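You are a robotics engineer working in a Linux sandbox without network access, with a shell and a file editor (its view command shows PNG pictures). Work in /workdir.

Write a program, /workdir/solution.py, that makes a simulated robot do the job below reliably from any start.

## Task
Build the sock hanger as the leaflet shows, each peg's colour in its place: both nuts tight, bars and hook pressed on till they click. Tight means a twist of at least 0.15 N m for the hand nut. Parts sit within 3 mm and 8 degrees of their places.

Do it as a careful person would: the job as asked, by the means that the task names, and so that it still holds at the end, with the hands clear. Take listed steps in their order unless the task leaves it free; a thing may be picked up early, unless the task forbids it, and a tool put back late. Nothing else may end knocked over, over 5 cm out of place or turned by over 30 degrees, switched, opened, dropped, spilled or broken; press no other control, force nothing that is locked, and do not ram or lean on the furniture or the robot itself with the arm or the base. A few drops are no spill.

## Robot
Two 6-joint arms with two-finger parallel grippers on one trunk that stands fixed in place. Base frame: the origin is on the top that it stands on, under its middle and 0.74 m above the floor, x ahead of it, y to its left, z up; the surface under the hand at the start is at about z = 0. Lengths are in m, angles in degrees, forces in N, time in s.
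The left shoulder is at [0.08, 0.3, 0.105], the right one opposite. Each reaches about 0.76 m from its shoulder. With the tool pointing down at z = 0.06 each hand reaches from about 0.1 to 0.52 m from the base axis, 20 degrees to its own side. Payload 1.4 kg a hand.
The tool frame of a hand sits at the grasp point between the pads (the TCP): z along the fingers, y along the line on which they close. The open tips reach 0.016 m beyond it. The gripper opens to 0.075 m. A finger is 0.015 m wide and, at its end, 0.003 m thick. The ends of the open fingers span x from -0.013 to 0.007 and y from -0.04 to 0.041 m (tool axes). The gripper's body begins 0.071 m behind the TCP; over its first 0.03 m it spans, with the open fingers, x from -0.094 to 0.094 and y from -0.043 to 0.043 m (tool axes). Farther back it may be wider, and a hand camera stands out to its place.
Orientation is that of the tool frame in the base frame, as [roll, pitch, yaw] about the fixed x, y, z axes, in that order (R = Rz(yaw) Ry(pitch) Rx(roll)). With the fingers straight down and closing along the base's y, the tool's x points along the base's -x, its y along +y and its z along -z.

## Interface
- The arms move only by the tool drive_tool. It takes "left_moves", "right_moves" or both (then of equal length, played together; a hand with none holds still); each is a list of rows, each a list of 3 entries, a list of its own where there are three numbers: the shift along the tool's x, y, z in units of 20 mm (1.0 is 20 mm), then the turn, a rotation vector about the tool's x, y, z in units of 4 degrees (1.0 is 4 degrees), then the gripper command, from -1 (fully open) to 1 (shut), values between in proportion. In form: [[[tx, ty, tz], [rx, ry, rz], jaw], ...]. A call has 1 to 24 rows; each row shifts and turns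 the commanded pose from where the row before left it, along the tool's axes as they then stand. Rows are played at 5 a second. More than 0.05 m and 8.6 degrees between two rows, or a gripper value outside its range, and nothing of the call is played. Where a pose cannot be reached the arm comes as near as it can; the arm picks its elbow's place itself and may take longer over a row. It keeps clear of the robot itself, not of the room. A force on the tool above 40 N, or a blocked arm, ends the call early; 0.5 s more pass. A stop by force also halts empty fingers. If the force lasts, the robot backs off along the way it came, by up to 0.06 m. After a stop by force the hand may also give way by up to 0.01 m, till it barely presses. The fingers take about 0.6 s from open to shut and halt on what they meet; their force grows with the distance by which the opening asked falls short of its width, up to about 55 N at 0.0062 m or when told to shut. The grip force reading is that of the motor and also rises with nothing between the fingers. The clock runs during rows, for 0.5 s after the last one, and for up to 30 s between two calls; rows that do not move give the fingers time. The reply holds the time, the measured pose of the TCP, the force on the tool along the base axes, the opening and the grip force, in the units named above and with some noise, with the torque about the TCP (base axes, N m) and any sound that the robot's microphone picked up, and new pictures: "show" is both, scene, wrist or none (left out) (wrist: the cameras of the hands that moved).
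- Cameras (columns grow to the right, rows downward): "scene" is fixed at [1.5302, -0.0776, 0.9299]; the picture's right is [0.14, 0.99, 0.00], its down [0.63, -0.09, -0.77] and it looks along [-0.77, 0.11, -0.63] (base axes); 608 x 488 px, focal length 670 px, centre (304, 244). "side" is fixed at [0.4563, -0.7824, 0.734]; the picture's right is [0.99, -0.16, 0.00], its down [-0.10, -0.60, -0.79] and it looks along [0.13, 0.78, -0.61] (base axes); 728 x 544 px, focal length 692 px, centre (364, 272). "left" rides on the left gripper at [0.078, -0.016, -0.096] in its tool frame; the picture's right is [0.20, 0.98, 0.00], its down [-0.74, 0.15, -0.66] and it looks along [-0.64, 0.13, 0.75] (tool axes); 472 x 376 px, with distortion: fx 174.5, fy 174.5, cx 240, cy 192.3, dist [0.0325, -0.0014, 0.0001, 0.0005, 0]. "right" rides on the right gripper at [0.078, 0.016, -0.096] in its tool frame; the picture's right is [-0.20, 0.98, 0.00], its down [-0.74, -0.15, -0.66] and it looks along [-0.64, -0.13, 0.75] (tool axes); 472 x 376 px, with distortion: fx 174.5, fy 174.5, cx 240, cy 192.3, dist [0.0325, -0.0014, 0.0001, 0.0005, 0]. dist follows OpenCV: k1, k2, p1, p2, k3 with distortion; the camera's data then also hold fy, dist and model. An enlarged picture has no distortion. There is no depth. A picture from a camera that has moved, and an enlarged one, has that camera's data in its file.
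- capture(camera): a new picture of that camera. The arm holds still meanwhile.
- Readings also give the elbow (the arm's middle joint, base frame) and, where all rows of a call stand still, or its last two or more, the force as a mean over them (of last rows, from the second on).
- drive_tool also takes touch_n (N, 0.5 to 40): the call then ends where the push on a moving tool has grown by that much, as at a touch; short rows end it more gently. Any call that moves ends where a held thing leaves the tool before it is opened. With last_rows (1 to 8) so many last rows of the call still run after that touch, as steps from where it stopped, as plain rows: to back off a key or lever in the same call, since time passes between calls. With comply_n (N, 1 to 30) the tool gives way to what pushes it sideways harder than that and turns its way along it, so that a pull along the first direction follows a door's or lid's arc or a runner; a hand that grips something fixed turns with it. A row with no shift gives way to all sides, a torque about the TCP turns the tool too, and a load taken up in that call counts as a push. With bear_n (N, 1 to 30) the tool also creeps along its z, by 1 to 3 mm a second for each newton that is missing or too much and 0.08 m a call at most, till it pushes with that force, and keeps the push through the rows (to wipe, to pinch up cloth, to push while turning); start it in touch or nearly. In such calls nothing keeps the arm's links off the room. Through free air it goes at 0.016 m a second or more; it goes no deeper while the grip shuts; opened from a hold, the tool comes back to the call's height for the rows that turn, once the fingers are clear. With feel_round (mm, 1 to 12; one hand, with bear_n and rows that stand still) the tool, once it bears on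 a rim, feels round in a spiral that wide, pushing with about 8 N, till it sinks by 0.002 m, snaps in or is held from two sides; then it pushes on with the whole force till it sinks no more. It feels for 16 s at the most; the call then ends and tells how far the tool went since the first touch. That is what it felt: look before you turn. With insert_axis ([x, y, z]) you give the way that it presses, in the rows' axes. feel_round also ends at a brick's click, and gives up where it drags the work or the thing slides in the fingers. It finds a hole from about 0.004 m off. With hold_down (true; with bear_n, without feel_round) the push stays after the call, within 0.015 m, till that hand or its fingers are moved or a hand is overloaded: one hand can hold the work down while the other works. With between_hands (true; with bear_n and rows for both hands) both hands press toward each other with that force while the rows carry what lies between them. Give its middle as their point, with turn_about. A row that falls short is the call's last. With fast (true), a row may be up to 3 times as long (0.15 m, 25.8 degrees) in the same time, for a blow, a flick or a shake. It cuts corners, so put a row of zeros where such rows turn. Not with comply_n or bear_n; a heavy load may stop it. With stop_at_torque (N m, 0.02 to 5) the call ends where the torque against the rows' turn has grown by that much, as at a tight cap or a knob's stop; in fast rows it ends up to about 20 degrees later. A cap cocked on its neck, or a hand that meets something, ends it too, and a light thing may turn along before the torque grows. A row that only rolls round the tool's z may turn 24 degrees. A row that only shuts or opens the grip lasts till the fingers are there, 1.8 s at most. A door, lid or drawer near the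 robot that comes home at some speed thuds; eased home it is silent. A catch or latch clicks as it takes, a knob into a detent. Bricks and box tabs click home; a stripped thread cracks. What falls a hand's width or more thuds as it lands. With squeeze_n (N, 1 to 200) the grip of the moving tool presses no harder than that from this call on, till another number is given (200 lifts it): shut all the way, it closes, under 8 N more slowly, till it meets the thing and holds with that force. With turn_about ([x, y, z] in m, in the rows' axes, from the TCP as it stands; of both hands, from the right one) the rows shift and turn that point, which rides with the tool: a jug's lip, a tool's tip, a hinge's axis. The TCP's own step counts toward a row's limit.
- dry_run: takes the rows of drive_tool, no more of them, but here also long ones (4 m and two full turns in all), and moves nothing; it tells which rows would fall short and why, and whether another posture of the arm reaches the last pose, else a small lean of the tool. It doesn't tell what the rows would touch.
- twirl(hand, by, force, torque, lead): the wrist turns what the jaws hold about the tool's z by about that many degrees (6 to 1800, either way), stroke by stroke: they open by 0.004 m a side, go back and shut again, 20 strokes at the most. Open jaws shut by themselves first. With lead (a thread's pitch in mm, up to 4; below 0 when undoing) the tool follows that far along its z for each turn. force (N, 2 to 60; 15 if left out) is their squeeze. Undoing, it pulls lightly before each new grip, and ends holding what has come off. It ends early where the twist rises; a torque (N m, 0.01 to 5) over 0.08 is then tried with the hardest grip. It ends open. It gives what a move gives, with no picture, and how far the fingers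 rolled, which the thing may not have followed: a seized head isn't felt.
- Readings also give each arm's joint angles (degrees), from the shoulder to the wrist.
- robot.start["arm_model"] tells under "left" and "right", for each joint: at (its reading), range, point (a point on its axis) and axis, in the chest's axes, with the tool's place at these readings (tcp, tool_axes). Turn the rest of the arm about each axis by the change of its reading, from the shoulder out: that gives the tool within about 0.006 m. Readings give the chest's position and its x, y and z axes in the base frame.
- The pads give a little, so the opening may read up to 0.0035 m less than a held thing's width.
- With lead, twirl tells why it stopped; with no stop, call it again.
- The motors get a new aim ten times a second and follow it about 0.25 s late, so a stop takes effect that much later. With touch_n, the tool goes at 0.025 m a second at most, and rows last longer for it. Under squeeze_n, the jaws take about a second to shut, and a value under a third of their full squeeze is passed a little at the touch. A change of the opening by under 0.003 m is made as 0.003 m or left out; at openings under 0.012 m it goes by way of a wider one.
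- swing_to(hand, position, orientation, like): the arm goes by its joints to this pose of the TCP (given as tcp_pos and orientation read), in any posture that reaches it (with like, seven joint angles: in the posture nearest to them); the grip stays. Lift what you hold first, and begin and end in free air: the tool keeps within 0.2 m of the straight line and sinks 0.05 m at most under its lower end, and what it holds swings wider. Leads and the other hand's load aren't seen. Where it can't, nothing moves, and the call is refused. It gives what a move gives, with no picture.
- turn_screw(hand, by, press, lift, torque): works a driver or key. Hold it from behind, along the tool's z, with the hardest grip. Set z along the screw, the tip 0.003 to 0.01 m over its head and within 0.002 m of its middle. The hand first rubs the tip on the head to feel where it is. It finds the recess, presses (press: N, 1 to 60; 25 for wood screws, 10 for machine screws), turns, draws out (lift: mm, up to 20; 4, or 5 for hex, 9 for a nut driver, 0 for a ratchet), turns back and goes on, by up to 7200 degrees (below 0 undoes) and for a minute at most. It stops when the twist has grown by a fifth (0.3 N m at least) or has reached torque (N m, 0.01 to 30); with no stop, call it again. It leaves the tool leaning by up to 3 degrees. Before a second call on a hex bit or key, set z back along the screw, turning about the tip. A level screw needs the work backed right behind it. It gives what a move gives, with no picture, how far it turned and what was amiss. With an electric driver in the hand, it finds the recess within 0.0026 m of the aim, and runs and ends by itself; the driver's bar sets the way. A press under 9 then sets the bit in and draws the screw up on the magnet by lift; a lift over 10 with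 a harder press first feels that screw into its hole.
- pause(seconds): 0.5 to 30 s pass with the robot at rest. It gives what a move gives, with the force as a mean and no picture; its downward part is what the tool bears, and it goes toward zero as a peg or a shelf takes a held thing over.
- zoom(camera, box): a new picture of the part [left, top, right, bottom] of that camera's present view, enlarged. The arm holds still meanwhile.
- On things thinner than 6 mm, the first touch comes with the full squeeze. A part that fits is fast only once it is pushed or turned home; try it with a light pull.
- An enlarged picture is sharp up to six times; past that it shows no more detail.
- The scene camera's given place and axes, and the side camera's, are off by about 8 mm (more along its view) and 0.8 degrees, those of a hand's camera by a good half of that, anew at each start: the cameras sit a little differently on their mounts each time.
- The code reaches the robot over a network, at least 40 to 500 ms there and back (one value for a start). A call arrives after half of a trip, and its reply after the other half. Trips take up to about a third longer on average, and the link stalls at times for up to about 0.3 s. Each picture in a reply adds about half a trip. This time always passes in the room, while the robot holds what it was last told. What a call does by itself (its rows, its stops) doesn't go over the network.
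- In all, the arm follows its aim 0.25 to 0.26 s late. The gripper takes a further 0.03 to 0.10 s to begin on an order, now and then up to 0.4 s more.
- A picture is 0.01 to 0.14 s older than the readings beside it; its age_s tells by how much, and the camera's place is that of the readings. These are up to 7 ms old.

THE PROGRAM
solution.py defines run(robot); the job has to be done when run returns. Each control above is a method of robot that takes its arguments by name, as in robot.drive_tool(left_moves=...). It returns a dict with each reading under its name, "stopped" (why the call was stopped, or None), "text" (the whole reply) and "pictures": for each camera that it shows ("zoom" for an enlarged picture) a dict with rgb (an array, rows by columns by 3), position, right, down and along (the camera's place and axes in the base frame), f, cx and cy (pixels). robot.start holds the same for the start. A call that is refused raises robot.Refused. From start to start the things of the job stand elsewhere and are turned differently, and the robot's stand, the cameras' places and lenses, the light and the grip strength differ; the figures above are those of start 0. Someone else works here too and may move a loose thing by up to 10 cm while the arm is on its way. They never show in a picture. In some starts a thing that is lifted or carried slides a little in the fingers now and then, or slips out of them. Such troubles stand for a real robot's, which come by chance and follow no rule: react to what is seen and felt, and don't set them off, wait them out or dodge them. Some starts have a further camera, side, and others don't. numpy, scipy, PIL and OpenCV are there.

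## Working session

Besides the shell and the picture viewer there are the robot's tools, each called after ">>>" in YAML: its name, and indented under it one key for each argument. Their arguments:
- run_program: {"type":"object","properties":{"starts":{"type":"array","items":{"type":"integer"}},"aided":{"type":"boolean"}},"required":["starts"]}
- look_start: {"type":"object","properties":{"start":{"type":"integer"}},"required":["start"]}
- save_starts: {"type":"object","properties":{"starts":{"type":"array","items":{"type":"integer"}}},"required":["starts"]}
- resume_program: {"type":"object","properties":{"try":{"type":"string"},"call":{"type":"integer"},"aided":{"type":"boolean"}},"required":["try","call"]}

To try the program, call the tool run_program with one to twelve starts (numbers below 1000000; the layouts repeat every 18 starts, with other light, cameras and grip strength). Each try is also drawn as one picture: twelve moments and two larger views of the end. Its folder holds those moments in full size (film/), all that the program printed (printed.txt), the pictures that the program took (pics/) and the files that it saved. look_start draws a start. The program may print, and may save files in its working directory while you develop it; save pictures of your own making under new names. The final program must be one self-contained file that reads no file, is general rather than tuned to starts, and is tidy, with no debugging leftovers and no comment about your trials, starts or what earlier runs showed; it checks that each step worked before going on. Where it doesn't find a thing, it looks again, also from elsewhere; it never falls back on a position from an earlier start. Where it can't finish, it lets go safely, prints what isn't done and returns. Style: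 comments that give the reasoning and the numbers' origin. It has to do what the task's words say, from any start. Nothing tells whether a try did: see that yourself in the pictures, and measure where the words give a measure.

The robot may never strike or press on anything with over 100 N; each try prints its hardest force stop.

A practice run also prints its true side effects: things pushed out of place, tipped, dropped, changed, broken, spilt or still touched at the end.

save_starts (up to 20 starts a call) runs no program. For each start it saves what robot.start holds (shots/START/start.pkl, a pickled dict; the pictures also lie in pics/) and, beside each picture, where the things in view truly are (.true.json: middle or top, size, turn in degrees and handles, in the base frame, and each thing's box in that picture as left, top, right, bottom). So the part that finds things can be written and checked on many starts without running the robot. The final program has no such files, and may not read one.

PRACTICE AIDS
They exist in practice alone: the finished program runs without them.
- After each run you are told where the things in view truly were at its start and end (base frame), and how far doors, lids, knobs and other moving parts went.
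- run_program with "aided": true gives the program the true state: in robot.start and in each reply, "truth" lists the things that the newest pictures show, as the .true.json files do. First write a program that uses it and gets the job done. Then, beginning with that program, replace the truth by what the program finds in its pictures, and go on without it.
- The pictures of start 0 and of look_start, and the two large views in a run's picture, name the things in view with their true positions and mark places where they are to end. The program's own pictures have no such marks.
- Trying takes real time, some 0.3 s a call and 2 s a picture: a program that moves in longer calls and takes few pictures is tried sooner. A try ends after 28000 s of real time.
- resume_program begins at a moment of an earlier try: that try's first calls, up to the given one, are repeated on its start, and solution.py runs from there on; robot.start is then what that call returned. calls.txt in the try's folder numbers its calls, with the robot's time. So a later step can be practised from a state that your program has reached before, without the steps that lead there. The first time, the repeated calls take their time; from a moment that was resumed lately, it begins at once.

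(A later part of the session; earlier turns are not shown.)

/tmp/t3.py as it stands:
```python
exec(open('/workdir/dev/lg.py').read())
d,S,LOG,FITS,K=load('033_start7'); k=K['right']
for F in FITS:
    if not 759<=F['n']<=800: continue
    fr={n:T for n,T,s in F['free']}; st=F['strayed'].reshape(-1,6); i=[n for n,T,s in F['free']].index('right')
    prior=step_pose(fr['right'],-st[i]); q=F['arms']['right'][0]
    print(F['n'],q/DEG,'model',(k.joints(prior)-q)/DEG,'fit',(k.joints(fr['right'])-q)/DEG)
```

```bash
cd /workdir; cat src/60_arm.py src/70_cell.py
```

```text
# ---------------------------------------------------------------- the arms

class Trouble(Exception):
    """A step did not work out."""


class Camera:
    def __init__(self, name, picture, frame):
        self.name, self.frame = name, frame
        self.f, self.centre = picture['f'], np.array([picture['cx'], picture['cy']])
        self.size = np.array(np.shape(picture['rgb'])[1::-1])

    def box_round(self, points):
        """The part of the picture that holds these points, in the picture's own shape."""
        local = apply(inv(self.frame.world()), points)
        pixels = np.clip(self.centre + self.f * local[:, :2] / np.maximum(local[:, 2:], 0.01), 0, self.size)
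        half = self.size / 2 * np.clip(np.max(np.ptp(pixels, axis=0) / self.size), 1 / 6, 1)
        middle = np.clip((pixels.min(0) + pixels.max(0)) / 2, half, self.size - half)
        return [int(round(v)) for v in (*(middle - half), *(middle + half))]


class Arm:
    """Joint vectors come in three kinds: as aimed (`aim`), as read (`q`), and as they truly are.
    Friction parts the first two; offsets, sag and play part the last two."""

    STIFFNESS = np.array([80, 80, 80, 10, 10, 10])  # N m a radian, from pressing on the mat
    MASSES = np.array([1.3, 0.85, 0.8, 0.8])  # kg, rough: the three links and the hand
    BAND = np.array([0.23, 0.85, 0.45, 0.48, 0.38, 0.3]) * DEG  # how far a joint trails its aim
    SCATTER = np.array([0.1, 0.13, 0.4, 0.38, 0.1, 0.1]) * DEG  # how much that differs from move to move
    BASE, OFFSET, SAG, SLACK, PLAY = (slice(i, i + 6) for i in range(0, 30, 6))
    SLACK_SIZE = np.array([0.135, 0.01, 0.01, 0.01, 0.06, 0.05]) * DEG  # weight takes it up in the middle joints
    PLAY_SIZE = np.array([0.1, 0.15, 0.2, 0.3, 0.25, 0.25]) * DEG

    def __init__(self, robot, side):
        start, self.robot, self.side = robot.start, robot, side
        self.kin = Kinematics(start['arm_model'][side], start['chest position'])
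        self.errors, self.slack = np.zeros(30), np.zeros(6)
        self.errors[self.SLACK] = self.SLACK_SIZE
        self.errors[self.SAG] = np.array([0, 0.1, 0.15, 0.6, 0.6, 0.6]) * DEG
        self.cov = np.diag(np.r_[np.array([8, 8, 3]) * MM, np.array([0.3, 0.3, 1]) * DEG,
                                 np.array([0.5, 1, 1, 1.8, 1.8, 1.8]) * DEG,
                                 np.array([0.01, 0.1, 0.15, 0.8, 0.8, 0.8]) * DEG, 0.5 * self.SLACK_SIZE, self.PLAY_SIZE] ** 2)
        self.lag = np.c_[np.zeros(6), self.BAND]
        self.lag_cov = np.array([np.diag([0.3 * band, 0.25 * band]) ** 2 for band in self.BAND])

        self.hand = Frame(self.tool_reading(start), name=side)
        self.told_mount = inv(self.hand.T) @ camera_pose(start['pictures'][side])
        self.camera = Camera(side, start['pictures'][side], Frame(self.told_mount.copy(), spread(5, 0.5), self.hand))
        self.palm = Frame(np.eye(4), None, self.hand, palm_shape(self.told_mount), 'palm')
        self.palm_skin = self.palm.shape.skin(16 * MM)
        self.fingers = [Frame(np.eye(4), None, self.hand, FINGER_SHAPES[s], 'finger') for s in (-1, 1)]
        self.links = [Frame(np.eye(4), shape=shape, name='link') for shape in LINK_SHAPES]
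        self.foot = Frame(shift(*self.kin.base), shape=FOOT_SHAPE, name='foot')
        self.q = self.kin.joints(self.hand.T)
        self.aim, self.jaw, self.load = None, -1.0, None
        self.bear()
        self.read(start)

    def bodies(self):
        return [self.palm] + self.fingers + self.links

    # --- where the hand truly is

    def bear(self, force=(0, 0, 0), point=(0, 0, 0)):
        """From now on the joints are aimed so as to stand a force (base axes) at a point of the tool."""
        self.outer = np.array(force, float), np.array(point, float)

    def outer_torques(self, q):
        force, point = self.outer
        return force @ self.kin.jacobian(q, apply(self.kin.tool(q), point))[:3]

    def torques(self, q):
        T, points, axes = self.kin.chain(q)
        centres = np.r_[(points[1:4] + points[2:5]) / 2, [apply(T, (-0.035, 0, -0.1))]]
        weights = np.einsum('jk,jmk->jm', axes, np.cross(centres - points[:, None], -9.81 * UP)) * self.MASSES
        return np.sum(weights * (np.arange(4) >= np.array([0, 0, 1, 2, 3, 3])[:, None]), 1) + self.outer_torques(q)

    def bend(self, q, way=0):
        """True joints less read ones. In its gear's slack a joint lags the way that it last went."""
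        return (self.errors[self.OFFSET] + self.errors[self.PLAY] + self.errors[self.SAG] * self.torques(q)
                - self.errors[self.SLACK] * np.where(way, way, self.slack))

    def base(self):
        return step_pose(shift(*self.kin.base), self.errors[self.BASE]) @ shift(*-self.kin.base)

    def joints(self, tools=None):
        """True joints for true tool poses (the present one if left out)."""
        return self.kin.joints(inv(self.base()) @ (self.hand.T if tools is None else tools))

    def reading_for(self, true, way=0):
        return true - self.bend(true - self.bend(self.q), way)

    def error_rates(self):
        """How the hand moves, along its own axes, with each of the errors."""
        true = self.q + self.bend(self.q)
        T, J = self.kin.tool(true), self.kin.jacobian(true)
        base = np.eye(6)
        base[:3, 3:] = np.cross(np.eye(3), T[:3, 3] - self.kin.base).T
        return np.kron(np.eye(2), T[:3, :3].T) @ np.c_[base, J, J * self.torques(self.q), -J * self.slack, J]

    def set_joints(self, q):
        # The play in the joints is drawn anew over some 20 degrees of motion, and a little at any move.
        kept = 0.97 * math.exp(-np.abs(q - self.q).max() / (20 * DEG)) if np.abs(q - self.q).max() > 0.1 * DEG else 1
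        scale = np.ones(30)
        scale[self.PLAY] = kept
        self.errors, self.cov = self.errors * scale, self.cov * np.outer(scale, scale)
        self.cov[self.PLAY, self.PLAY] += np.diag(self.PLAY_SIZE ** 2) * (1 - kept ** 2)
        self.slack = np.clip(self.slack + (q - self.q) / self.SLACK_SIZE, -1, 1)
        self.q = q
        self.place()

    def place(self):
        T, points, axes = self.kin.chain(self.q + self.bend(self.q))
        H = self.error_rates()
        self.hand.T, self.hand.cov = self.base() @ T, H @ self.cov @ H.T + spread(0.05, 0.02)
        for link, a, b in zip(self.links, points[1:], points[2:]):
            link.T = self.base() @ pose(np.c_[np.cross(axes[1], unit(b - a)), axes[1], unit(b - a)], a)

    def learn_place(self, before, cov):
        """Takes a fitted pose of the hand (it was thought at `before`) into the errors."""
        gain = self.cov @ self.error_rates().T @ np.linalg.inv(self.hand.cov)
        fitted = self.hand.T
        self.cov = self.cov - gain @ (self.hand.cov - cov) @ gain.T
        self.errors = self.errors + gain @ pose_step(before, fitted)
        self.place()
        self.errors[self.PLAY] += np.nan_to_num(self.joints(fitted) - self.joints())
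        self.place()

    def tool_reading(self, reply):
        angles = Rotation.from_euler('xyz', reply[self.side + '_orientation'], degrees=True)
        return pose(angles.as_matrix(), reply[self.side + '_tcp_pos'])

    def read(self, reply):
        # The tool's pose is told ten times finer than the joint angles are.
        q = self.kin.joints(self.tool_reading(reply))
        told = self.kin.from_reading(reply[self.side + '_joint angles'])
        self.set_joints(q if np.all(np.abs(q - told) < 0.5 * DEG) else told)
        self.width, self.force = reply[self.side + '_grip_width'], np.array(reply[self.side + '_wrist_force'])
        self.torque = np.array(reply[self.side + '_wrist_torque'])
        for finger, side in zip(self.fingers, (-1, 1)):
            finger.T = shift(y=side * self.width / 2)

    # --- the arm as an obstacle

    def skin(self, opening):
        return np.concatenate([self.palm_skin] + [FINGER_SKINS[s] + (0, s * opening / 2, 0) for s in (-1, 1)])

    def layout(self, joints):
        """Tool poses, and points along the links, for a batch of true joints."""
        tools, points, _ = self.kin.chain(joints)
        parts = np.linspace(0, 1, 6)[:, None, None, None]
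        along = points[:, 1:4] + parts * (points[:, 2:5] - points[:, 1:4])
        return self.base() @ tools, apply(self.base(), np.moveaxis(along, 0, 1).reshape(len(tools), -1, 3))

    # --- moving

    def aim_for(self, q, way=0):
        """The aim that brings the readings to q, for joints that come moving this way (-1, 0 or 1)."""
        return q + self.lag[:, 0] + way * self.lag[:, 1] - self.outer_torques(q) / self.STIFFNESS

    def learn_lag(self, before, way):
        """Each joint that was sent one way shows how far it trails: bias + way * band."""
        drift = min(1.0, 0.003 + np.abs(self.q - before).max() / (60 * DEG))
        for j in range(6):
            cov = self.lag_cov[j] = self.lag_cov[j] + drift * np.diag([0.2, 0.1]) ** 2 * self.BAND[j] ** 2
            if way[j] and self.aim is not None:
                h = np.array([1, way[j]])
                gain = cov @ h / (h @ cov @ h + self.SCATTER[j] ** 2)
                miss = self.aim[j] - self.aim_for(self.q, way)[j]
                self.lag[j] += gain * np.clip(miss, -3 * self.SCATTER[j], 3 * self.SCATTER[j])
                self.lag_cov[j] = cov - np.outer(gain, h @ cov)
        self.lag = np.clip(self.lag, np.outer(self.BAND, (-2, 0.4)), np.outer(self.BAND, (2, 2.2)))

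    def swing(self, aim):
        """Sets the joints' aim outright, whatever it was before."""
        T = self.kin.tool(aim)
        try:
            reply = self.robot.swing_to(hand=self.side, position=T[:3, 3].tolist(), like=self.kin.to_reading(aim),
                                        orientation=Rotation.from_matrix(T[:3, :3]).as_euler('xyz', degrees=True).tolist())
        except self.robot.Refused as refusal:
            raise Trouble(f'the {self.side} arm would not move ({refusal})')
        self.aim = aim
        return self.took(reply)

    def took(self, reply):
        self.read(reply)
        if reply['stopped'] or any(key.startswith(self.side + ' hand out of reach') for key in reply):
            self.aim = None  # the robot has changed the aim, and doesn't tell to what
        return reply

    def nudge(self, T, free=True):
        """One step to a tool pose, each joint aimed past its mark by what friction holds back.
        A joint that is right already is aimed at its place, where friction keeps it."""
        true = self.joints(T)
        if self.kin.margin(true) < -6 * DEG:
            raise Trouble(f'out of the {self.side} arm\'s reach')
        before, step = self.q, self.reading_for(true) - self.q
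        way = np.sign(step) * (np.abs(step) > 0.3 * self.SCATTER)
        reply = self.swing(self.aim_for(self.reading_for(true, way), way))
        self.learn_lag(before, way * free)
        return reply

    def settle(self, T, within=1.5 * MM, tries=6):
        """Nudges till the TCP is this close to a pose along each axis; every step scatters a little."""
        for _ in range(tries):
            turn = np.linalg.norm(pose_step(self.hand.T, T)[3:])
            if np.all(np.abs(T[:3, 3] - self.hand.T[:3, 3]) < within) and turn < 1.5 * DEG:
                break
            self.nudge(T)

    def play(self, aims, **options):
        """Plays joint aims as rows; an aim that is the present one holds still."""
        if self.aim is None:
            self.swing(self.aim_for(self.q))
        aims = list(aims)
        while True:
            tools = self.kin.tool(np.array([self.aim] + aims))
            steps = [np.round(pose_step(a, b), 9) for a, b in zip(tools, tools[1:])]
            long = [np.linalg.norm(s[:3]) > 0.049 or np.linalg.norm(s[3:]) > 8.5 * DEG for s in steps]
            if not any(long):
                break
            i = long.index(True)
            aims.insert(i, (([self.aim] + aims)[i] + aims[i]) / 2)
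        rows = [[(s[:3] / 0.02).tolist(), (s[3:] / (4 * DEG)).tolist(), float(self.jaw)] for s in steps]
        for first in range(0, len(rows), 24):
            reply = self.robot.drive_tool(**{self.side + '_moves': rows[first:first + 24]}, **options)
            self.aim = aims[:first + 24][-1]
            self.took(reply)
            if self.aim is None:
                break
        return reply

    def follow(self, path, pace=1.0, free=True, **options):
        """Goes along a dense path of true joints, easing in and out."""
        tools = self.kin.tool(path)
        steps = np.array([pose_step(a, b) for a, b in zip(tools, tools[1:])])
        cost = np.maximum(np.linalg.norm(steps[:, :3], axis=1) / 0.038, np.linalg.norm(steps[:, 3:], axis=1) / (6.5 * DEG))
        done = np.r_[0, np.cumsum(np.maximum(cost, np.abs(np.diff(path, axis=0)).max(1) / (9 * DEG)) + 1e-9)] / pace
        count = 2
        while True:
            speed = np.minimum(1, np.minimum(0.45 * np.arange(1, count + 1), 0.3 * np.arange(count, 0, -1)))
            if speed.sum() >= done[-1]:
                break
            count += 1
        marks = np.cumsum(speed) / speed.sum() * done[-1]
        before, way, aims = self.q, np.zeros(6), []
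        stuck = before
        for true in np.transpose([np.interp(marks, done, column) for column in path.T]):
            want = self.reading_for(true)
            way = np.where(np.abs(want - stuck) > 0.15 * DEG, np.sign(want - stuck), way)
            stuck = np.where(np.abs(want - stuck) > 0.15 * DEG, want, stuck)
            aims.append(np.clip(self.aim_for(self.reading_for(true, way), way), self.kin.low, self.kin.high))
        reply = self.play(aims, **options)
        self.slack = np.where(way, way, self.slack)
        self.place()
        self.learn_lag(before, way * free)
        return reply

    def line(self, A, B):
        """True joints along the straight way between two tool poses."""
        step = pose_step(A, B)
        count = int(max(np.linalg.norm(step[:3]) / 0.012, np.linalg.norm(step[3:]) / (3 * DEG))) + 2
        return self.joints(np.array([step_pose(A, part * step) for part in np.linspace(0, 1, count)]))

    def slide(self, T, pace=0.6, **options):
        path = self.line(self.hand.T, T)
        if self.kin.margin(path).min() < -6 * DEG:
            raise Trouble(f'out of the {self.side} arm\'s reach')
        return self.follow(path, pace, **options)

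    def set_jaws(self, opening, squeeze=None):
        self.jaw = float(np.clip(1 - 2 * opening / FULL_OPENING, -1, 1))
        if self.aim is None:
            self.swing(self.aim_for(self.q))
        return self.play([self.aim], **({'squeeze_n': squeeze} if squeeze else {}))


# ---------------------------------------------------------------- the workplace

def cube(middle, half):
    return np.asarray(middle) + np.array(list(np.ndindex(2, 2, 2))) * 2 * np.asarray(half) - half


def spaced(path, step):
    """The same path of joints in even steps."""
    done = np.r_[0, np.cumsum(np.linalg.norm(np.diff(path, axis=0) * (1, 1, 1, 0.6, 0.6, 0.4), axis=1) + 1e-9)]
    marks = np.linspace(0, done[-1], int(done[-1] / step) + 3)
    return np.transpose([np.interp(marks, done, column) for column in path.T])


def relaxed(path, faults):
    """Bends a path, like a taut string, away from where it has faults (Gauss-Newton)."""
    for turn in range(26):
        path = spaced(path, max(5 - 0.17 * turn, 2.2 - 0.02 * turn) * DEG)
        trials = path[1:-1, None] + 0.002 * np.eye(7, 6, -1)
        miss = faults(trials.reshape(-1, 6)).reshape(len(trials), 7, -1) + 4 * MM
        if turn > 15 and miss.max() < 2.5 * MM:
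            break
        weight = (miss[:, :1] > 0) / np.sqrt(1 + np.sum(miss[:, :1] > 0, 2, keepdims=True))
        rates = (miss[:, 1:] - miss[:, :1]) / 0.002 * weight
        bend = np.diff(np.eye(len(path)), 2, axis=0)
        tension = 0.002 * np.kron(bend.T @ bend + 0.01 * np.eye(len(path)), np.eye(6))[6:-6, 6:-6]
        pull = (rates @ (miss[:, :1] * weight).transpose(0, 2, 1)).ravel() + 0.002 * (bend.T @ bend @ path)[1:-1].ravel()
        step = np.linalg.solve(block_diag(*(rates @ rates.transpose(0, 2, 1))) + tension + 0.001 * np.eye(len(pull)), pull)
        path[1:-1] -= np.clip(step, -5 * DEG, 5 * DEG).reshape(-1, 6)
    return path


class Cell:
    """All that is known of the workplace, with the means to look at it and to move in it."""

    HOME = {'left': np.array([-6, -25, 75, 76, 0, 0]) * DEG, 'right': np.array([-40, -25, 75, 76, 0, 0]) * DEG}

    def __init__(self, robot):
        self.robot, pictures = robot, robot.start['pictures']
        self.arms = [Arm(robot, side) for side in ('left', 'right')]
        self.fixed = [Camera(name, pictures[name], Frame(camera_pose(pictures[name]), spread((8, 8, 14), 0.8)))
                      for name in ('scene', 'side') if name in pictures]
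        self.stand = [Frame(np.eye(4), shape=TRUNK_SHAPE, name='trunk')] + [arm.foot for arm in self.arms]
        self.things, self.random = [], np.random.default_rng(0)

    def add(self, name, T, parent=None):
        self.things.append(Frame(T, None, parent, SHAPES[name], name))
        return self.things[-1]

    def other(self, arm):
        return self.arms[arm is self.arms[0]]

    def scene(self):
        return self.things + self.stand + [body for arm in self.arms for body in arm.bodies()]

    # --- looking

    def snap(self, camera, points=None):
        """An enlarged picture of the region that holds these points (the whole view if left out)."""
        box = [0, 0, *map(int, camera.size)] if points is None else camera.box_round(points)
        picture = self.robot.zoom(camera=camera.name, box=box)['pictures']['zoom']
        for arm in self.arms:
            if arm.camera is camera:
                q = arm.kin.joints(camera_pose(picture) @ inv(arm.told_mount))
                arm.set_joints(q if np.all(np.abs(q - arm.q) < 2 * DEG) else arm.q)
        return View(picture, camera.frame)

    def fit(self, views, free, bodies, search=True):
        """Fits the `free` frames to the views, and with them the cameras and hands concerned."""
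        eyes = [view.eye for view in views]
        arms = [arm for arm in self.arms if any(arm.hand in frame.chain() for frame in eyes + bodies)]
        fixed = [camera.frame for camera in self.fixed if camera.frame in eyes]
        before = [arm.hand.T for arm in arms]
        fit = Fit(views, bodies, self.scene(), [arm.hand for arm in arms] + fixed + free).solve(search)
        fit.keep = lambda: self.keep(fit, arms, before, fixed)
        return fit

    def keep(self, fit, arms, before, fixed):
        # Small faults in the shapes don't average out, so no fit is trusted beyond these floors.
        for arm, T in zip(arms, before):
            cov = fit.cov_of(arm.hand) + spread(0.25, 0.1)
            arm.learn_place(T, np.linalg.inv(np.linalg.inv(cov) + 0.02 * np.linalg.inv(arm.hand.cov)))
        for frame in fixed:
            frame.cov = fit.cov_of(frame) + spread((0.3, 0.3, 1), 0.02)

    def find_mount(self, arm):
        """The fingers, open and nearly shut, show where the camera truly sits on the hand."""
        for opening in (FULL_OPENING, 0.02):
            arm.set_jaws(opening)
            tips = np.concatenate([apply(finger.world(), cube((-0.02, 0, -0.012), (0.032, 0.014, 0.034))) for finger in arm.fingers])
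            fit = Fit([self.snap(arm.camera, tips)], arm.fingers, self.scene(), [arm.camera.frame]).solve()
            if fit.support()[0] < 0.4:
                fit.undo()
                return False
            arm.camera.frame.cov = fit.cov + spread(0.4, 0.1)
        return True

    # --- moving

    def gaps(self, arm, joints, opening, ignore=(), load=None, reach=0.03):
        """The gap from each point of an arm and its load to all else, for a batch of true joints."""
        tools, links = arm.layout(joints)
        skin = arm.skin(opening)
        if load is not None:
            skin = np.r_[skin, apply(load.T, SKINS[load.name])]
        points = skin @ tools[:, :3, :3].transpose(0, 2, 1) + tools[:, None, :3, 3]
        shoulder, upper = links[:, :1], unit(links[:, 3:4] - links[:, :1])
        along = np.clip(np.sum((points - shoulder) * upper, 2, keepdims=True), 0, UPPER_ARM)
        own = np.linalg.norm(points - shoulder - along * upper, axis=2) - LINK_RADIUS - 8 * MM
        of_skin = np.minimum(np.minimum(points[..., 2], own), reach)
        of_links = np.full(links.shape[:2], reach + LINK_RADIUS)
        low, high = points.min(1), points.max(1)
        for body in self.scene():
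            if body in ignore or body is arm.load or body in arm.bodies():
                continue
            T = body.world()
            corners = apply(T, cube(body.shape.middle, (body.shape.high - body.shape.low) / 2))
            near = np.nonzero(np.all((high > corners.min(0) - reach) & (low < corners.max(0) + reach), 1))[0]
            if len(near):
                of_skin[near] = np.minimum(of_skin[near], body.shape.gap(apply(inv(T), points[near]), reach))
            if body is not arm.foot and corners[:, 2].max() > 0.135:
                of_links = np.minimum(of_links, body.shape.gap(apply(inv(T), links), reach + LINK_RADIUS))
        if load is not None and load.shape.radius > 0.15:
            T = tools @ load.T
            of_links = np.minimum(of_links, load.shape.gap((links - T[:, None, :3, 3]) @ T[:, :3, :3], reach + LINK_RADIUS))
        return np.c_[of_skin, of_links - LINK_RADIUS]

    def route(self, arm, goal, opening, room, lean=math.pi):
        """A path of true joints that keeps `room` from things (near its ends, what these have)
        and leans the hand by no more than `lean`."""
        start = arm.joints()
        ends = np.array([start, goal])
        had, tips = self.gaps(arm, ends, opening, load=arm.load, reach=room), arm.kin.tool(ends)
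        play = min(4 * DEG, *arm.kin.margin(ends))

        def faults(joints):
            """By how much each demand is missed, in metres or, for angles, as an arc of 0.2 m."""
            tools = arm.kin.tool(joints)
            away = np.linalg.norm(tools[:, None, :3, 3] - tips[:, :3, 3], axis=2)
            need = np.minimum(room, (had.min(1) - 4 * MM + 0.12 * away).min(1))
            leaning = np.arccos(np.clip((tools[:, :3, :3] @ tips[0, 2, :3])[:, 2], -1, 1))
            return np.c_[need[:, None] - self.gaps(arm, joints, opening, load=arm.load, reach=room + 6 * MM),
                         0.2 * (leaning - lean), 0.2 * (play - 2 * DEG - arm.kin.margin(joints))]

        # Drawing the shoulder back raises the hand from any posture.
        arches = [np.array([start, start - back, goal - back, goal]) for back in np.outer((0, 6, 12, 22), np.eye(6)[1] * DEG)]
        for k, arch in enumerate(arches + arches[::-1]):
            path = spaced(arch if k < len(arches) else relaxed(arch, faults), 1.5 * DEG)
            if all(faults(path[i::5]).max() < max(MM, (k - 3) * 0.13 * had.min()) for i in range(min(5, len(path)))):
                return path
        raise Trouble(f'no free way for the {arm.side} arm')

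    def travel(self, arm, T, opening=None, pace=1.0, room=0.018, lean=math.pi):
        goal = arm.joints(T) if np.ndim(T) == 2 else T
        if arm.kin.margin(goal) < -3 * DEG:
            raise Trouble(f'out of the {arm.side} arm\'s reach')
        path = self.route(arm, goal, max(arm.width, opening or 0), room, lean)
        if opening is not None:
            arm.jaw = 1 - 2 * opening / FULL_OPENING
        reply = arm.follow(path, pace)
        if reply['stopped']:
            raise Trouble(f'the {arm.side} arm was stopped: {reply["stopped"]}')

    def rest(self, arm):
        if np.abs(arm.joints() - self.HOME[arm.side]).max() > 3 * DEG:
            self.travel(arm, self.HOME[arm.side])
```

```bash
cd /workdir; cat src/75_finding.py; cat dev/t3.py dev/sv.py dev/e24.py
```

```text
# ---------------------------------------------------------------- finding things

def paint_distance(features, paint):
    """How unlike a paint each colour is, in standard deviations. Shade and sheen change the
    brightness and the saturation much, but the hue hardly at all."""
    nominal = PAINT_FEATURES[paint]
    vivid = np.linalg.norm(nominal[..., 1:], axis=-1)
    hue, off = unit(nominal[..., 1:]), features - nominal * (1, 0.8, 0.8)
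    along = np.sum(off[..., 1:] * hue, -1)
    across = np.linalg.norm(off[..., 1:] - along[..., None] * hue, axis=-1)
    return np.sqrt((off[..., 0] / (0.09 + 0.3 * vivid)) ** 2 + (along / (0.05 + 0.18 * vivid)) ** 2 + (across / 0.05) ** 2)


class Clues:
    """A view at a third of its size, beside what the known things would look like in it."""

    def __init__(self, view, known=()):
        self.view, self.features = view, view.features(1.0)[1::3, 1::3]
        grid = np.stack(np.meshgrid(*(np.arange(1, size, 3) for size in view.size)), -1)
        self.rays = view.rays(grid.reshape(-1, 2))
        self.depth, self.paint = np.full(grid.shape[:2], np.inf), np.full(grid.shape[:2], -1)
        self.explain(list(known) + view.shades)

    def explain(self, bodies):
        depth, paint = (hit.reshape(self.depth.shape) for hit in first_hits(bodies, self.view.eye.world()[:3, 3], self.rays))
        self.paint, self.depth = np.where(depth < self.depth, paint, self.paint), np.minimum(depth, self.depth)

    def seek(self, paint):
        """Rates each pixel, from -1 to 1, for showing this paint rather than what is known to be there."""
        paint = PAINTS.index(paint)
        known = np.where(self.paint < 0, 2.5, np.minimum(paint_distance(self.features, self.paint), 3))
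        for ground in ('mat', 'table'):  # these shine, so they are also compared with their own surroundings
            mask = self.paint == PAINTS.index(ground)
            if mask.any():
                blur = self.view.f / 3 * 0.02 / np.median(self.depth[mask])
                near = cv2.GaussianBlur(np.dstack([self.features, mask]) * mask[..., None], (0, 0), blur)[mask]
                known[mask] = np.minimum(known[mask], np.linalg.norm(self.features[mask] - near[:, :3] / near[:, 3:], axis=1) / 0.07)
        self.rating = np.clip(known - paint_distance(self.features, paint), -1, 1)
        alike = cv2.dilate((self.paint == paint).astype(np.uint8), np.ones((3, 3))) > 0
        self.rating[alike] = np.minimum(self.rating[alike], 0)

    def rate(self, points):
        """The rating at each point, or 0 where it can't be seen."""
        local = apply(inv(self.view.eye.world()), points).astype(np.float32)
        at = np.floor((self.view.centre + 0.5 + self.view.f * local[..., :2] / np.maximum(local[..., 2:], 0.01)) / 3).astype(int)
        inside = np.all((at >= 0) & (at < self.rating.shape[::-1]), -1)
        column, row = np.moveaxis(at * inside[..., None], -1, 0)
        return self.rating[row, column] * (inside & (np.linalg.norm(local, axis=-1) < self.depth[row, column] + 4 * MM))


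def merits(clues, Ts, points, weights=1.0):
    """How well the views agree with a thing's points, for each of a batch of its poses."""
    out = []
    for batch in np.array_split(Ts, len(Ts) // 4000 + 1):
        placed = points @ batch[:, :3, :3].transpose(0, 2, 1) + batch[:, None, :3, 3]
        out.append(np.mean(sum(clue.rate(placed) for clue in clues) * weights, 1))
    return np.concatenate(out)


def apart(places, merit, distance, most):
    """Indices of the best places, no two of them close together."""
    picks, left = [], np.argsort(-merit)
    while len(left) and len(picks) < most:
        picks.append(left[0])
        left = left[np.linalg.norm(places[left] - places[left[0]], axis=1) > distance]
    return picks


def core_points(shape, count=90):
    """Points just under the surface of a shape."""
    points = np.random.default_rng(0).uniform(shape.low, shape.high, (40000, 3))
    return points[np.abs(shape.gap(points) + 1.5 * MM) < 0.7 * MM][:count]


def patch(x, y, counts):
    """Points (m) of a grid over a level oblong (mm), and points 15 mm outside its rim."""
    xs, ys = (np.linspace(low + 15, high - 15, count) for (low, high), count in zip((x, y), counts))
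    inside = [(a, b, 0) for a in xs for b in ys]
    outside = [(a, b, 0) for a in xs for b in (y[0] - 15, y[1] + 15)] + [(a, b, 0) for a in (x[0] - 15, x[1] + 15) for b in ys]
    return np.array(inside + outside) * MM, np.r_[np.ones(len(inside)), -np.ones(len(outside))]


PAGE = LEAFLET_BOARD @ pose(rot_z(math.pi) @ rot_x(90 * DEG))  # x to the reader's right, y up the page
SEATS = {'spine': [shift(z=SPINE_TOP * MM)],
         **dict.fromkeys(COLOURS, [shift(x * MM, k * RACK_PITCH * MM, RACK_TOP * MM) for x in RACK_ROWS for k in range(-2, 3)])}
KIT_LIST = ['spine'] + 4 * ['blue'] + 4 * ['yellow'] + 2 * ['red'] + 4 * ['bar'] + 2 * ['nut'] + ['post', 'hook']
RESTS = np.array([np.eye(3), rot_x(math.pi), rot_x(90 * DEG), rot_x(-90 * DEG), rot_y(90 * DEG), rot_y(-90 * DEG)])
LEVELS = np.array([0, MAT_TOP, RAIL_TOP, RAIL_TOP + BEAM, RACK_TOP, SPINE_TOP, SPINE_TOP + BEAM]) * MM
CORES = {name: core_points(SHAPES[name]) for name in KIT_LIST}
EYES = [[(x, BAR_EYE), (x, -BAR_EYE), (-x, -BAR_EYE), (-x, BAR_EYE)] for x in TENONS[::-1]] + [[(SPINE_EYE, 0), (-SPINE_EYE, 0)]]
PLAN_MIDDLE, PLAN_SCALE = np.array([100.8, 44.6]), 0.364
PART_PAINTS = {'spine': 'white', 'bar': 'teal', 'nut': 'orange', 'post': 'grey', 'hook': 'white', **{c: c for c in COLOURS}}


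def standing(shift_mm, turn_deg):
    """Covariance of the pose of a thing that stands on a level surface."""
    return spread((shift_mm, shift_mm, 0.01), (0.01, 0.01, turn_deg))


class Finder(Cell):
    # --- looking

    def sight(self, camera, part):
        """How many points of a part's outline a fixed camera would show, enlarged."""
        width, height = 6 * camera.size
        picture = {'rgb': np.broadcast_to(0, (height, width, 3)), 'f': 6 * camera.f, 'cx': width / 2, 'cy': height / 2}
        return Outline(View(picture, camera.frame), part, self.scene(), 6).plain.sum()

    def look(self, arm, region, free=(), witness=None, pressed=False):
        """Fits the hand and the free things to its camera's view of a region, and to the view of
        the fixed camera that shows most of the `witness`: the one lacks depth, the other detail."""
        views = [self.snap(arm.camera, region)]
        if witness is not None:
            views.append(self.snap(max(self.fixed, key=lambda camera: self.sight(camera, witness)), region))
        steady = [] if pressed else [thing for thing in self.things if thing is not self.leaflet]
        return self.fit(views, list(free), [thing for thing in self.things if thing in steady or set(thing.chain()) & set(free)])

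    def lookout(self, arm, point, earlier=()):
        """A pose of the hand, well clear of things, from which its camera sees a point past the
        fingers; if it can be, from another side than from the `earlier` places."""
        outward = math.atan2(*(point - arm.kin.base)[1::-1])
        best, others = (math.inf, None), [body for body in self.scene() if body not in arm.bodies()]
        for turn, tilt, distance in itertools.product((0, -30, 30, -60, 60), (0, 15, 30, 45, 60), (0.25, 0.33, 0.42, 0.55)):
            rot = pointing(outward + turn * DEG, tilt * DEG)
            sight = rot @ rot_y(-17 * DEG)[:, 2]  # the middle of what the hand leaves free of the picture
            place = point - distance * sight
            T = pose(rot, place - rot @ arm.camera.frame.T[:3, 3])
            joints = arm.joints(T)[None]
            if arm.kin.margin(joints) < 8 * DEG:
                continue
            hidden = first_hits(others, place, unit(cube(point, 0.015) - place))[0] < distance - 0.04
            again = sum(max(0, sight @ unit(point - other)) ** 12 for other in earlier)
            cost = 8 * distance + abs(turn) / 100 + 4 * hidden.mean() + 4 * again
            if cost < best[0] and self.gaps(arm, joints, 0.03, self.other(arm).bodies(), reach=0.04).min() > 0.035:
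                best = (cost, T)
        return best

    # --- the tray and the leaflet

    def standing_places(self, clues, points, weights, most):
        """The likeliest poses of a big thing that stands on the table within the arms' reach."""
        x, y, yaw = np.reshape(np.meshgrid(np.arange(0.1, 0.8, 0.03), np.arange(-0.6, 0.7, 0.03), np.arange(0, 360, 8) * DEG), (3, -1))
        Ts = poses(turns(2, yaw), np.c_[x, y, 0 * x])
        for size in (1, 0.6, 0.3):
            best = Ts[np.argsort(-merits(clues, Ts, points, weights))[:300]]
            jitter = self.random.standard_normal((15, 300, 3)) * size
            Ts = (best @ poses(turns(2, jitter[..., 2] * 3 * DEG), jitter * (0.012, 0.012, 0))).reshape(-1, 4, 4)
        ends = np.c_[Ts[:, :2, 3], 0.2 * Ts[:, :2, 0]]
        return Ts[apart(ends, merits(clues, Ts, points, weights), 0.02, most)]

    def find_tray(self, camera):
        """The mat is a dark oblong on the light table; the holders on it tell its ends apart."""
        clues = Clues(self.snap(camera))
        clues.rating = np.clip((np.percentile(clues.features[..., 0], 85) - 0.22 - clues.features[..., 0]) / 0.1, -1, 1)
        tray, told, best = Frame(np.eye(4), standing(10, 1.5), None, SHAPES['tray'], 'tray'), camera.frame.T, (0.45, None)
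        for T in self.standing_places([clues], *patch(about(0, 740), about(0, 255), (10, 4)), 2):
            for turn in (0, math.pi):
                tray.T = T @ pose(rot_z(turn))
                support = Fit([clues.view], [tray], self.scene() + [tray], [camera.frame, tray]).solve().support()[0]
                best = max(best, (support, tray.T, camera.frame.T), key=lambda entry: entry[0])
                camera.frame.T = told
        say('tray', camera.name, best[0])
        return None if best[1] is None else best[1:]

    def find_leaflet(self):
        """The page is light and has print all over it."""
        clues = [Clues(self.snap(camera), self.stand) for camera in self.fixed]
        for clue in clues:
            light = clue.view.features(0.6)[..., 0]
            paper = cv2.morphologyEx(light, cv2.MORPH_CLOSE, np.ones((7, 7)))
            near = clue.view.f * 0.02 / np.linalg.norm(clue.view.eye.T[:3, 3] - self.tray.T[:3, 3])
            ink = cv2.GaussianBlur(((paper - light > 0.06) & (paper > np.percentile(light, 85) - 0.15)).astype(np.float32), (0, 0), near)
            clue.rating = np.clip(np.minimum((paper - np.percentile(light, 85) + 0.2) / 0.08, ink / 0.04 - 1), -1, 1)[1::3, 1::3]
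        points, weights = patch(about(0, LEAFLET_WIDTH), (0, LEAFLET_SLOPE), (7, 5))
        leaflet, best = Frame(np.eye(4), standing(15, 4), None, SHAPES['leaflet'], 'leaflet'), (0.55, None)
        for leaflet.T in self.standing_places(clues, apply(PAGE, points), weights, 12):
            support, count = Fit([clue.view for clue in clues], [leaflet], self.scene() + [leaflet], [leaflet]).solve().support()
            best = max(best, (support * min(1, count / 100), leaflet.T), key=lambda entry: entry[0])
        say('leaflet', best[0])
        return best[1]

    def pin_to_robot(self):
        """The fixed cameras' places are told to some 2 cm. The arms' feet, whose places are
        exact, show by how much they, and with them the tray, have to be shifted."""
        robot = Frame(shift(*self.tray.T[:2, 3]), standing(20, 0.8))
        feet = [Frame(inv(robot.T) @ arm.foot.T, None, robot, FOOT_SHAPE) for arm in self.arms]
        scene = self.things + feet + [body for arm in self.arms for body in arm.bodies()]
        views = [self.snap(camera, cube(self.arms[0].foot.T[:3, 3] * (1, 1, 0), (0.09, 0.15, 0.02))) for camera in self.fixed]
        fit = Fit(views, feet, scene, [robot]).solve()
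        say('pin', *fit.support())
        if fit.support()[0] > 0.5:
            for frame in [self.tray, self.leaflet] + [camera.frame for camera in self.fixed]:
                frame.T = fit.priors[0] @ inv(robot.T) @ frame.T

    def read_colours(self, camera):
        """The pegs' colours for each group of eyes, from the leaflet's view from above."""
        spots = [apply(self.leaflet.T @ PAGE, [(np.array(eye) * PLAN_SCALE + PLAN_MIDDLE + (dx, dy)).tolist() + [0]
                                               for eye in eyes for dx in (-1, 1) for dy in (-2, 2)] * np.full(3, MM))
                 for eyes in EYES]
        view = self.snap(camera, np.concatenate([cube(spot, 0.02) for spot in np.concatenate(spots)]))
        seen = [cv2.remap(view.features(0.8), view.pixels(points)[None].astype(np.float32), None, cv2.INTER_LINEAR) for points in spots]
        unlike = {order: [np.median(paint_distance(features, PAINTS.index(paint))) for features, paint in zip(seen, order)]
                  for order in itertools.permutations(COLOURS)}
        best, second = sorted(unlike, key=lambda order: sum(unlike[order]))[:2]
        say('colours', best, np.array(unlike[best]), np.array(unlike[second]))
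        return best if max(unlike[best]) < 3.5 and sum(unlike[second]) > sum(unlike[best]) + 3 else None

    # --- the parts

    def guesses(self, name, clues, low, high):
        """Likely poses of a part within a box of the tray's frame: poses are drawn at random round
        the spots where the views agree on its colour, and the fittest breed."""
        core, out = CORES[name], []
        grid = apply(self.tray.world(), np.stack(np.meshgrid(*map(np.arange, low, high, (0.008, 0.008, 0.009))), -1).reshape(-1, 3))
        merit = merits(clues, poses(np.eye(3), grid), cube(np.zeros(3), 2.5 * MM)[[0, 3, 5, 6]])
        for seed in apart(grid[merit > 0.3], merit[merit > 0.3], max(0.025, 0.5 * SHAPES[name].radius), 8):
            rot = turns(2, self.random.uniform(0, 2 * math.pi, 3000)) @ RESTS[self.random.choice([0, 0, 0, 1, 2, 3, 4, 5], 3000)]
            at_seed = np.einsum('nij,nj->ni', rot, self.random.choice(core, 3000))
            Ts = poses(rot, grid[merit > 0.3][seed] - at_seed + self.random.normal(0, 3 * MM, (3000, 3)))
            for size in 0.75 ** np.arange(8):
                best = Ts[np.argsort(-merits(clues, Ts, core))[:50]]
                turn = self.random.normal(0, size * 3 * MM / SHAPES[name].radius, (10, 50, 3)) * (1, 1, 2)
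                turn[:6, :, :2] = 0
                rot = Rotation.from_rotvec(turn.reshape(-1, 3)).as_matrix().reshape(10, 50, 3, 3) @ best[:, :3, :3]
                middle = best[:, :3, 3] + (best[:, :3, :3] - rot) @ SHAPES[name].middle
                Ts = np.r_[best, poses(rot, middle + self.random.normal(0, size * 3 * MM, (10, 50, 3))).reshape(-1, 4, 4)]
            out += list(Ts[apart(Ts[:, 2, :3], merits(clues, Ts, core), 0.7, 3)])
        return np.reshape(out, (-1, 4, 4))

    def laid_flat(self, name, T):
        """The pose made level and set on the surface that it nearly lies on, or None."""
        up = RESTS[np.argmax(RESTS[:, 2] @ T[2, :3]), 2]
        rot = rot_exp(np.cross(T[:3, :3] @ up, UP)) @ T[:3, :3]
        rot = rot_exp(np.cross(rot @ up, UP)) @ rot
        place = T[:3, 3] + (T[:3, :3] - rot) @ SHAPES[name].middle
        rises = LEVELS - place[2] - min((solid.corners @ up).min() - solid.r for solid in SHAPES[name].solids)
        if T[2, :3] @ up > math.cos(15 * DEG) and np.abs(rises).min() < 6 * MM:
            return pose(rot, place + rises[np.argmin(np.abs(rises))] * UP)

    def proof(self, part, clues):
        """Fits a part to the views' edges, and rates it by these and by its colour."""
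        fit = Fit([clue.view for clue in clues], [part], self.things + self.stand + [part], [part]).solve()
        support, count = fit.support()
        return support * count / (count + 15) + 0.3 * min(1.0, merits(clues, part.T[None], CORES[part.name])[0])

    def locate(self, name, clues, low=(-0.46, -0.3, 0.005), high=(0.46, 0.19, 0.135)):
        """Adds the part of this kind that the views show best among what is not yet known."""
        for clue in clues:
            clue.seek(PART_PAINTS[name])
        part, found = Frame(np.eye(4), spread(0.4, 0.5), None, SHAPES[name], name), []
        if name in SEATS:
            seats = self.tray.world() @ SEATS[name]
            part.T = seat = seats[np.argmax(merits(clues, seats, CORES[name]))]
            found = [(self.proof(part, clues) + 0.1, seat)]
        if not found or found[0][0] < 0.85:
            Ts = self.guesses(name, clues, low, high)
            for part.T in Ts[np.argsort(-merits(clues, Ts, CORES[name]))[:10]]:
                part.cov = spread(2.5, 4 * MM / SHAPES[name].radius / DEG)
                found.append((self.proof(part, clues), part.T))
                part.T = self.laid_flat(name, part.T)
                if part.T is not None:
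                    axes = block_diag(part.T[:3, :3], part.T[:3, :3])
                    part.cov = axes.T @ standing(2, 3 * MM / SHAPES[name].radius / DEG) @ axes
                    found.append((self.proof(part, clues) + 0.06 + 0.03 * (lean_of(part.T) < 0.1), part.T))
        rating, T = max(found, key=lambda entry: entry[0], default=(0, None))
        self.debug = found
        say('locate', name, round(rating, 2), None if T is None else pose_step(self.tray.world(), T) * MMD)
        if rating < 0.8:
            return None
        part = self.add(name, inv(self.tray.world()) @ T, self.tray)
        for clue in clues:
            clue.explain([part])
        return part
exec(open('/workdir/dev/sv.py').read())
OUT=[]
def say(*a): OUT.append(a)
side=int(sys.argv[1])
for n in [int(a) for a in sys.argv[2:]] or STARTS:
    c,V=survey_data(n); true=c.things[1:-1]; c.things=[c.tray,c.leaflet]; t0=time.time(); clues=[]
    for v in V:
        if v['tag'] in('foot','page') or (v['cam']=='side' and not side) or v['tag'].startswith('all'): continue
        w=stage(c,v); w.shades=[Frame(b.world(),shape=b.shape) for a in c.arms for b in a.bodies()]; clues.append(Clues(w,c.things+c.stand))
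    s='%2d'%n
    for name in KIT_LIST:
        p=c.locate(name,clues); r=OUT[-1][2]
        if p is None: s+=f' {name}:NONE({r:.2f})'; continue
        t=min([t for t in true if t.name==name],key=lambda t:np.linalg.norm((t.T-p.T)[:3,3])); e=pose_step(t.T,p.T)
        yaw=wrap(yaw_of(inv(t.T)@p.T),2*math.pi if name=='hook' else math.pi)/DEG*(name!='nut')
        bad=[x[0] for x in c.debug if min(np.linalg.norm(apply(x[1],u.shape.middle)-apply(u.world(),u.shape.middle)) for u in true if u.name==name)>.008]
        if name in SEATS and np.abs(e).max()<1e-6: s+=' %.2f'%r
        else: s+=f' {name[0]}{r:.2f}/{max(bad,default=0):.2f}[{np.linalg.norm(e[:3])*1e3:.1f},{lean_of(p.T)/DEG:.0f},{yaw:.0f}]'
    print(s,'%.0fs'%(time.time()-t0))
"""Offline access to the survey views of run 036."""
exec(open('/workdir/dev/sim.py').read())
STARTS=[1,4,6,8,9,10,11,12,13,15,16,17]
def survey_data(n):
    c=cell(n); V,L=pickle.load(open(f'/workdir/runs/036_start{n}/views.pkl','rb')); c.leaflet.T=L; return c,V
def stage(c,v):
    for a,(q,e,w,m) in zip(c.arms,v['arms']):
        a.q=q; a.errors=e.copy(); a.place(); a.width=w; a.camera.frame.T=m
        for f,s in zip(a.fingers,(-1,1)): f.T=shift(y=s*w/2)
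    return View(v['pic'],Frame(v['eye']))
def main(rb):
    c=known_survey(rb); left,right=c.arms
    left.slide(shift(z=0.04) @ left.hand.T)
    right.slide(shift(0, -0.01, 0.03) @ right.hand.T)
    c.rest(right); c.find_mount(right)
    c.travel(left, np.array([60, -20, 95, 72, 0, 0]) * DEG); c.find_mount(left)
    V=[]
    def tile(u): return apply(KIT,cube((u,0,.05),(.2,.14,.05)))
    def shot(cam,pts,tag):
        v=c.snap(cam,pts); return [tag,cam,v]
    def store(*shots):
        for tag,cam,v in shots: V.append(dict(tag=tag,cam=cam.name,pic=dict(v.pic,rgb=v.rgb),eye=v.eye.world(),arms=[(a.q.copy(),a.errors.copy(),a.width,a.camera.frame.T.copy()) for a in c.arms]))
    S=[]
    for k in c.fixed:
        S+=[shot(k,tile(-.2),'near'),shot(k,tile(.2),'far'),shot(k,cube((.06,.3,.04),(.06,.12,.05)),'foot'),shot(k,apply(c.leaflet.T@LEAFLET_BOARD,cube((0,0,.15),(.22,0,.16))),'page')]
        c.fit([s[2] for s in S[-4:-2]],[],c.things[:-1]).keep()
    store(*S)
    for u in (-.3,.05):
        cost,T=c.lookout(left,apply(KIT,(u,0,.04))); say(cost,tilt(inv(KIT)@T))
        c.travel(left,T,.03)
        S=[shot(left.camera,None,'all%d'%(u>0)),shot(left.camera,apply(KIT,cube((u+.15*(u>0),0,.04),(.1+.1*(u>0),.12,.04))),'part%d'%(u>0))]
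        c.fit([s[2] for s in S],[],c.things[:-1]).keep(); store(*S)
    pickle.dump((V,c.leaflet.T),open('views.pkl','wb'))
run=guarded(main,3)
```

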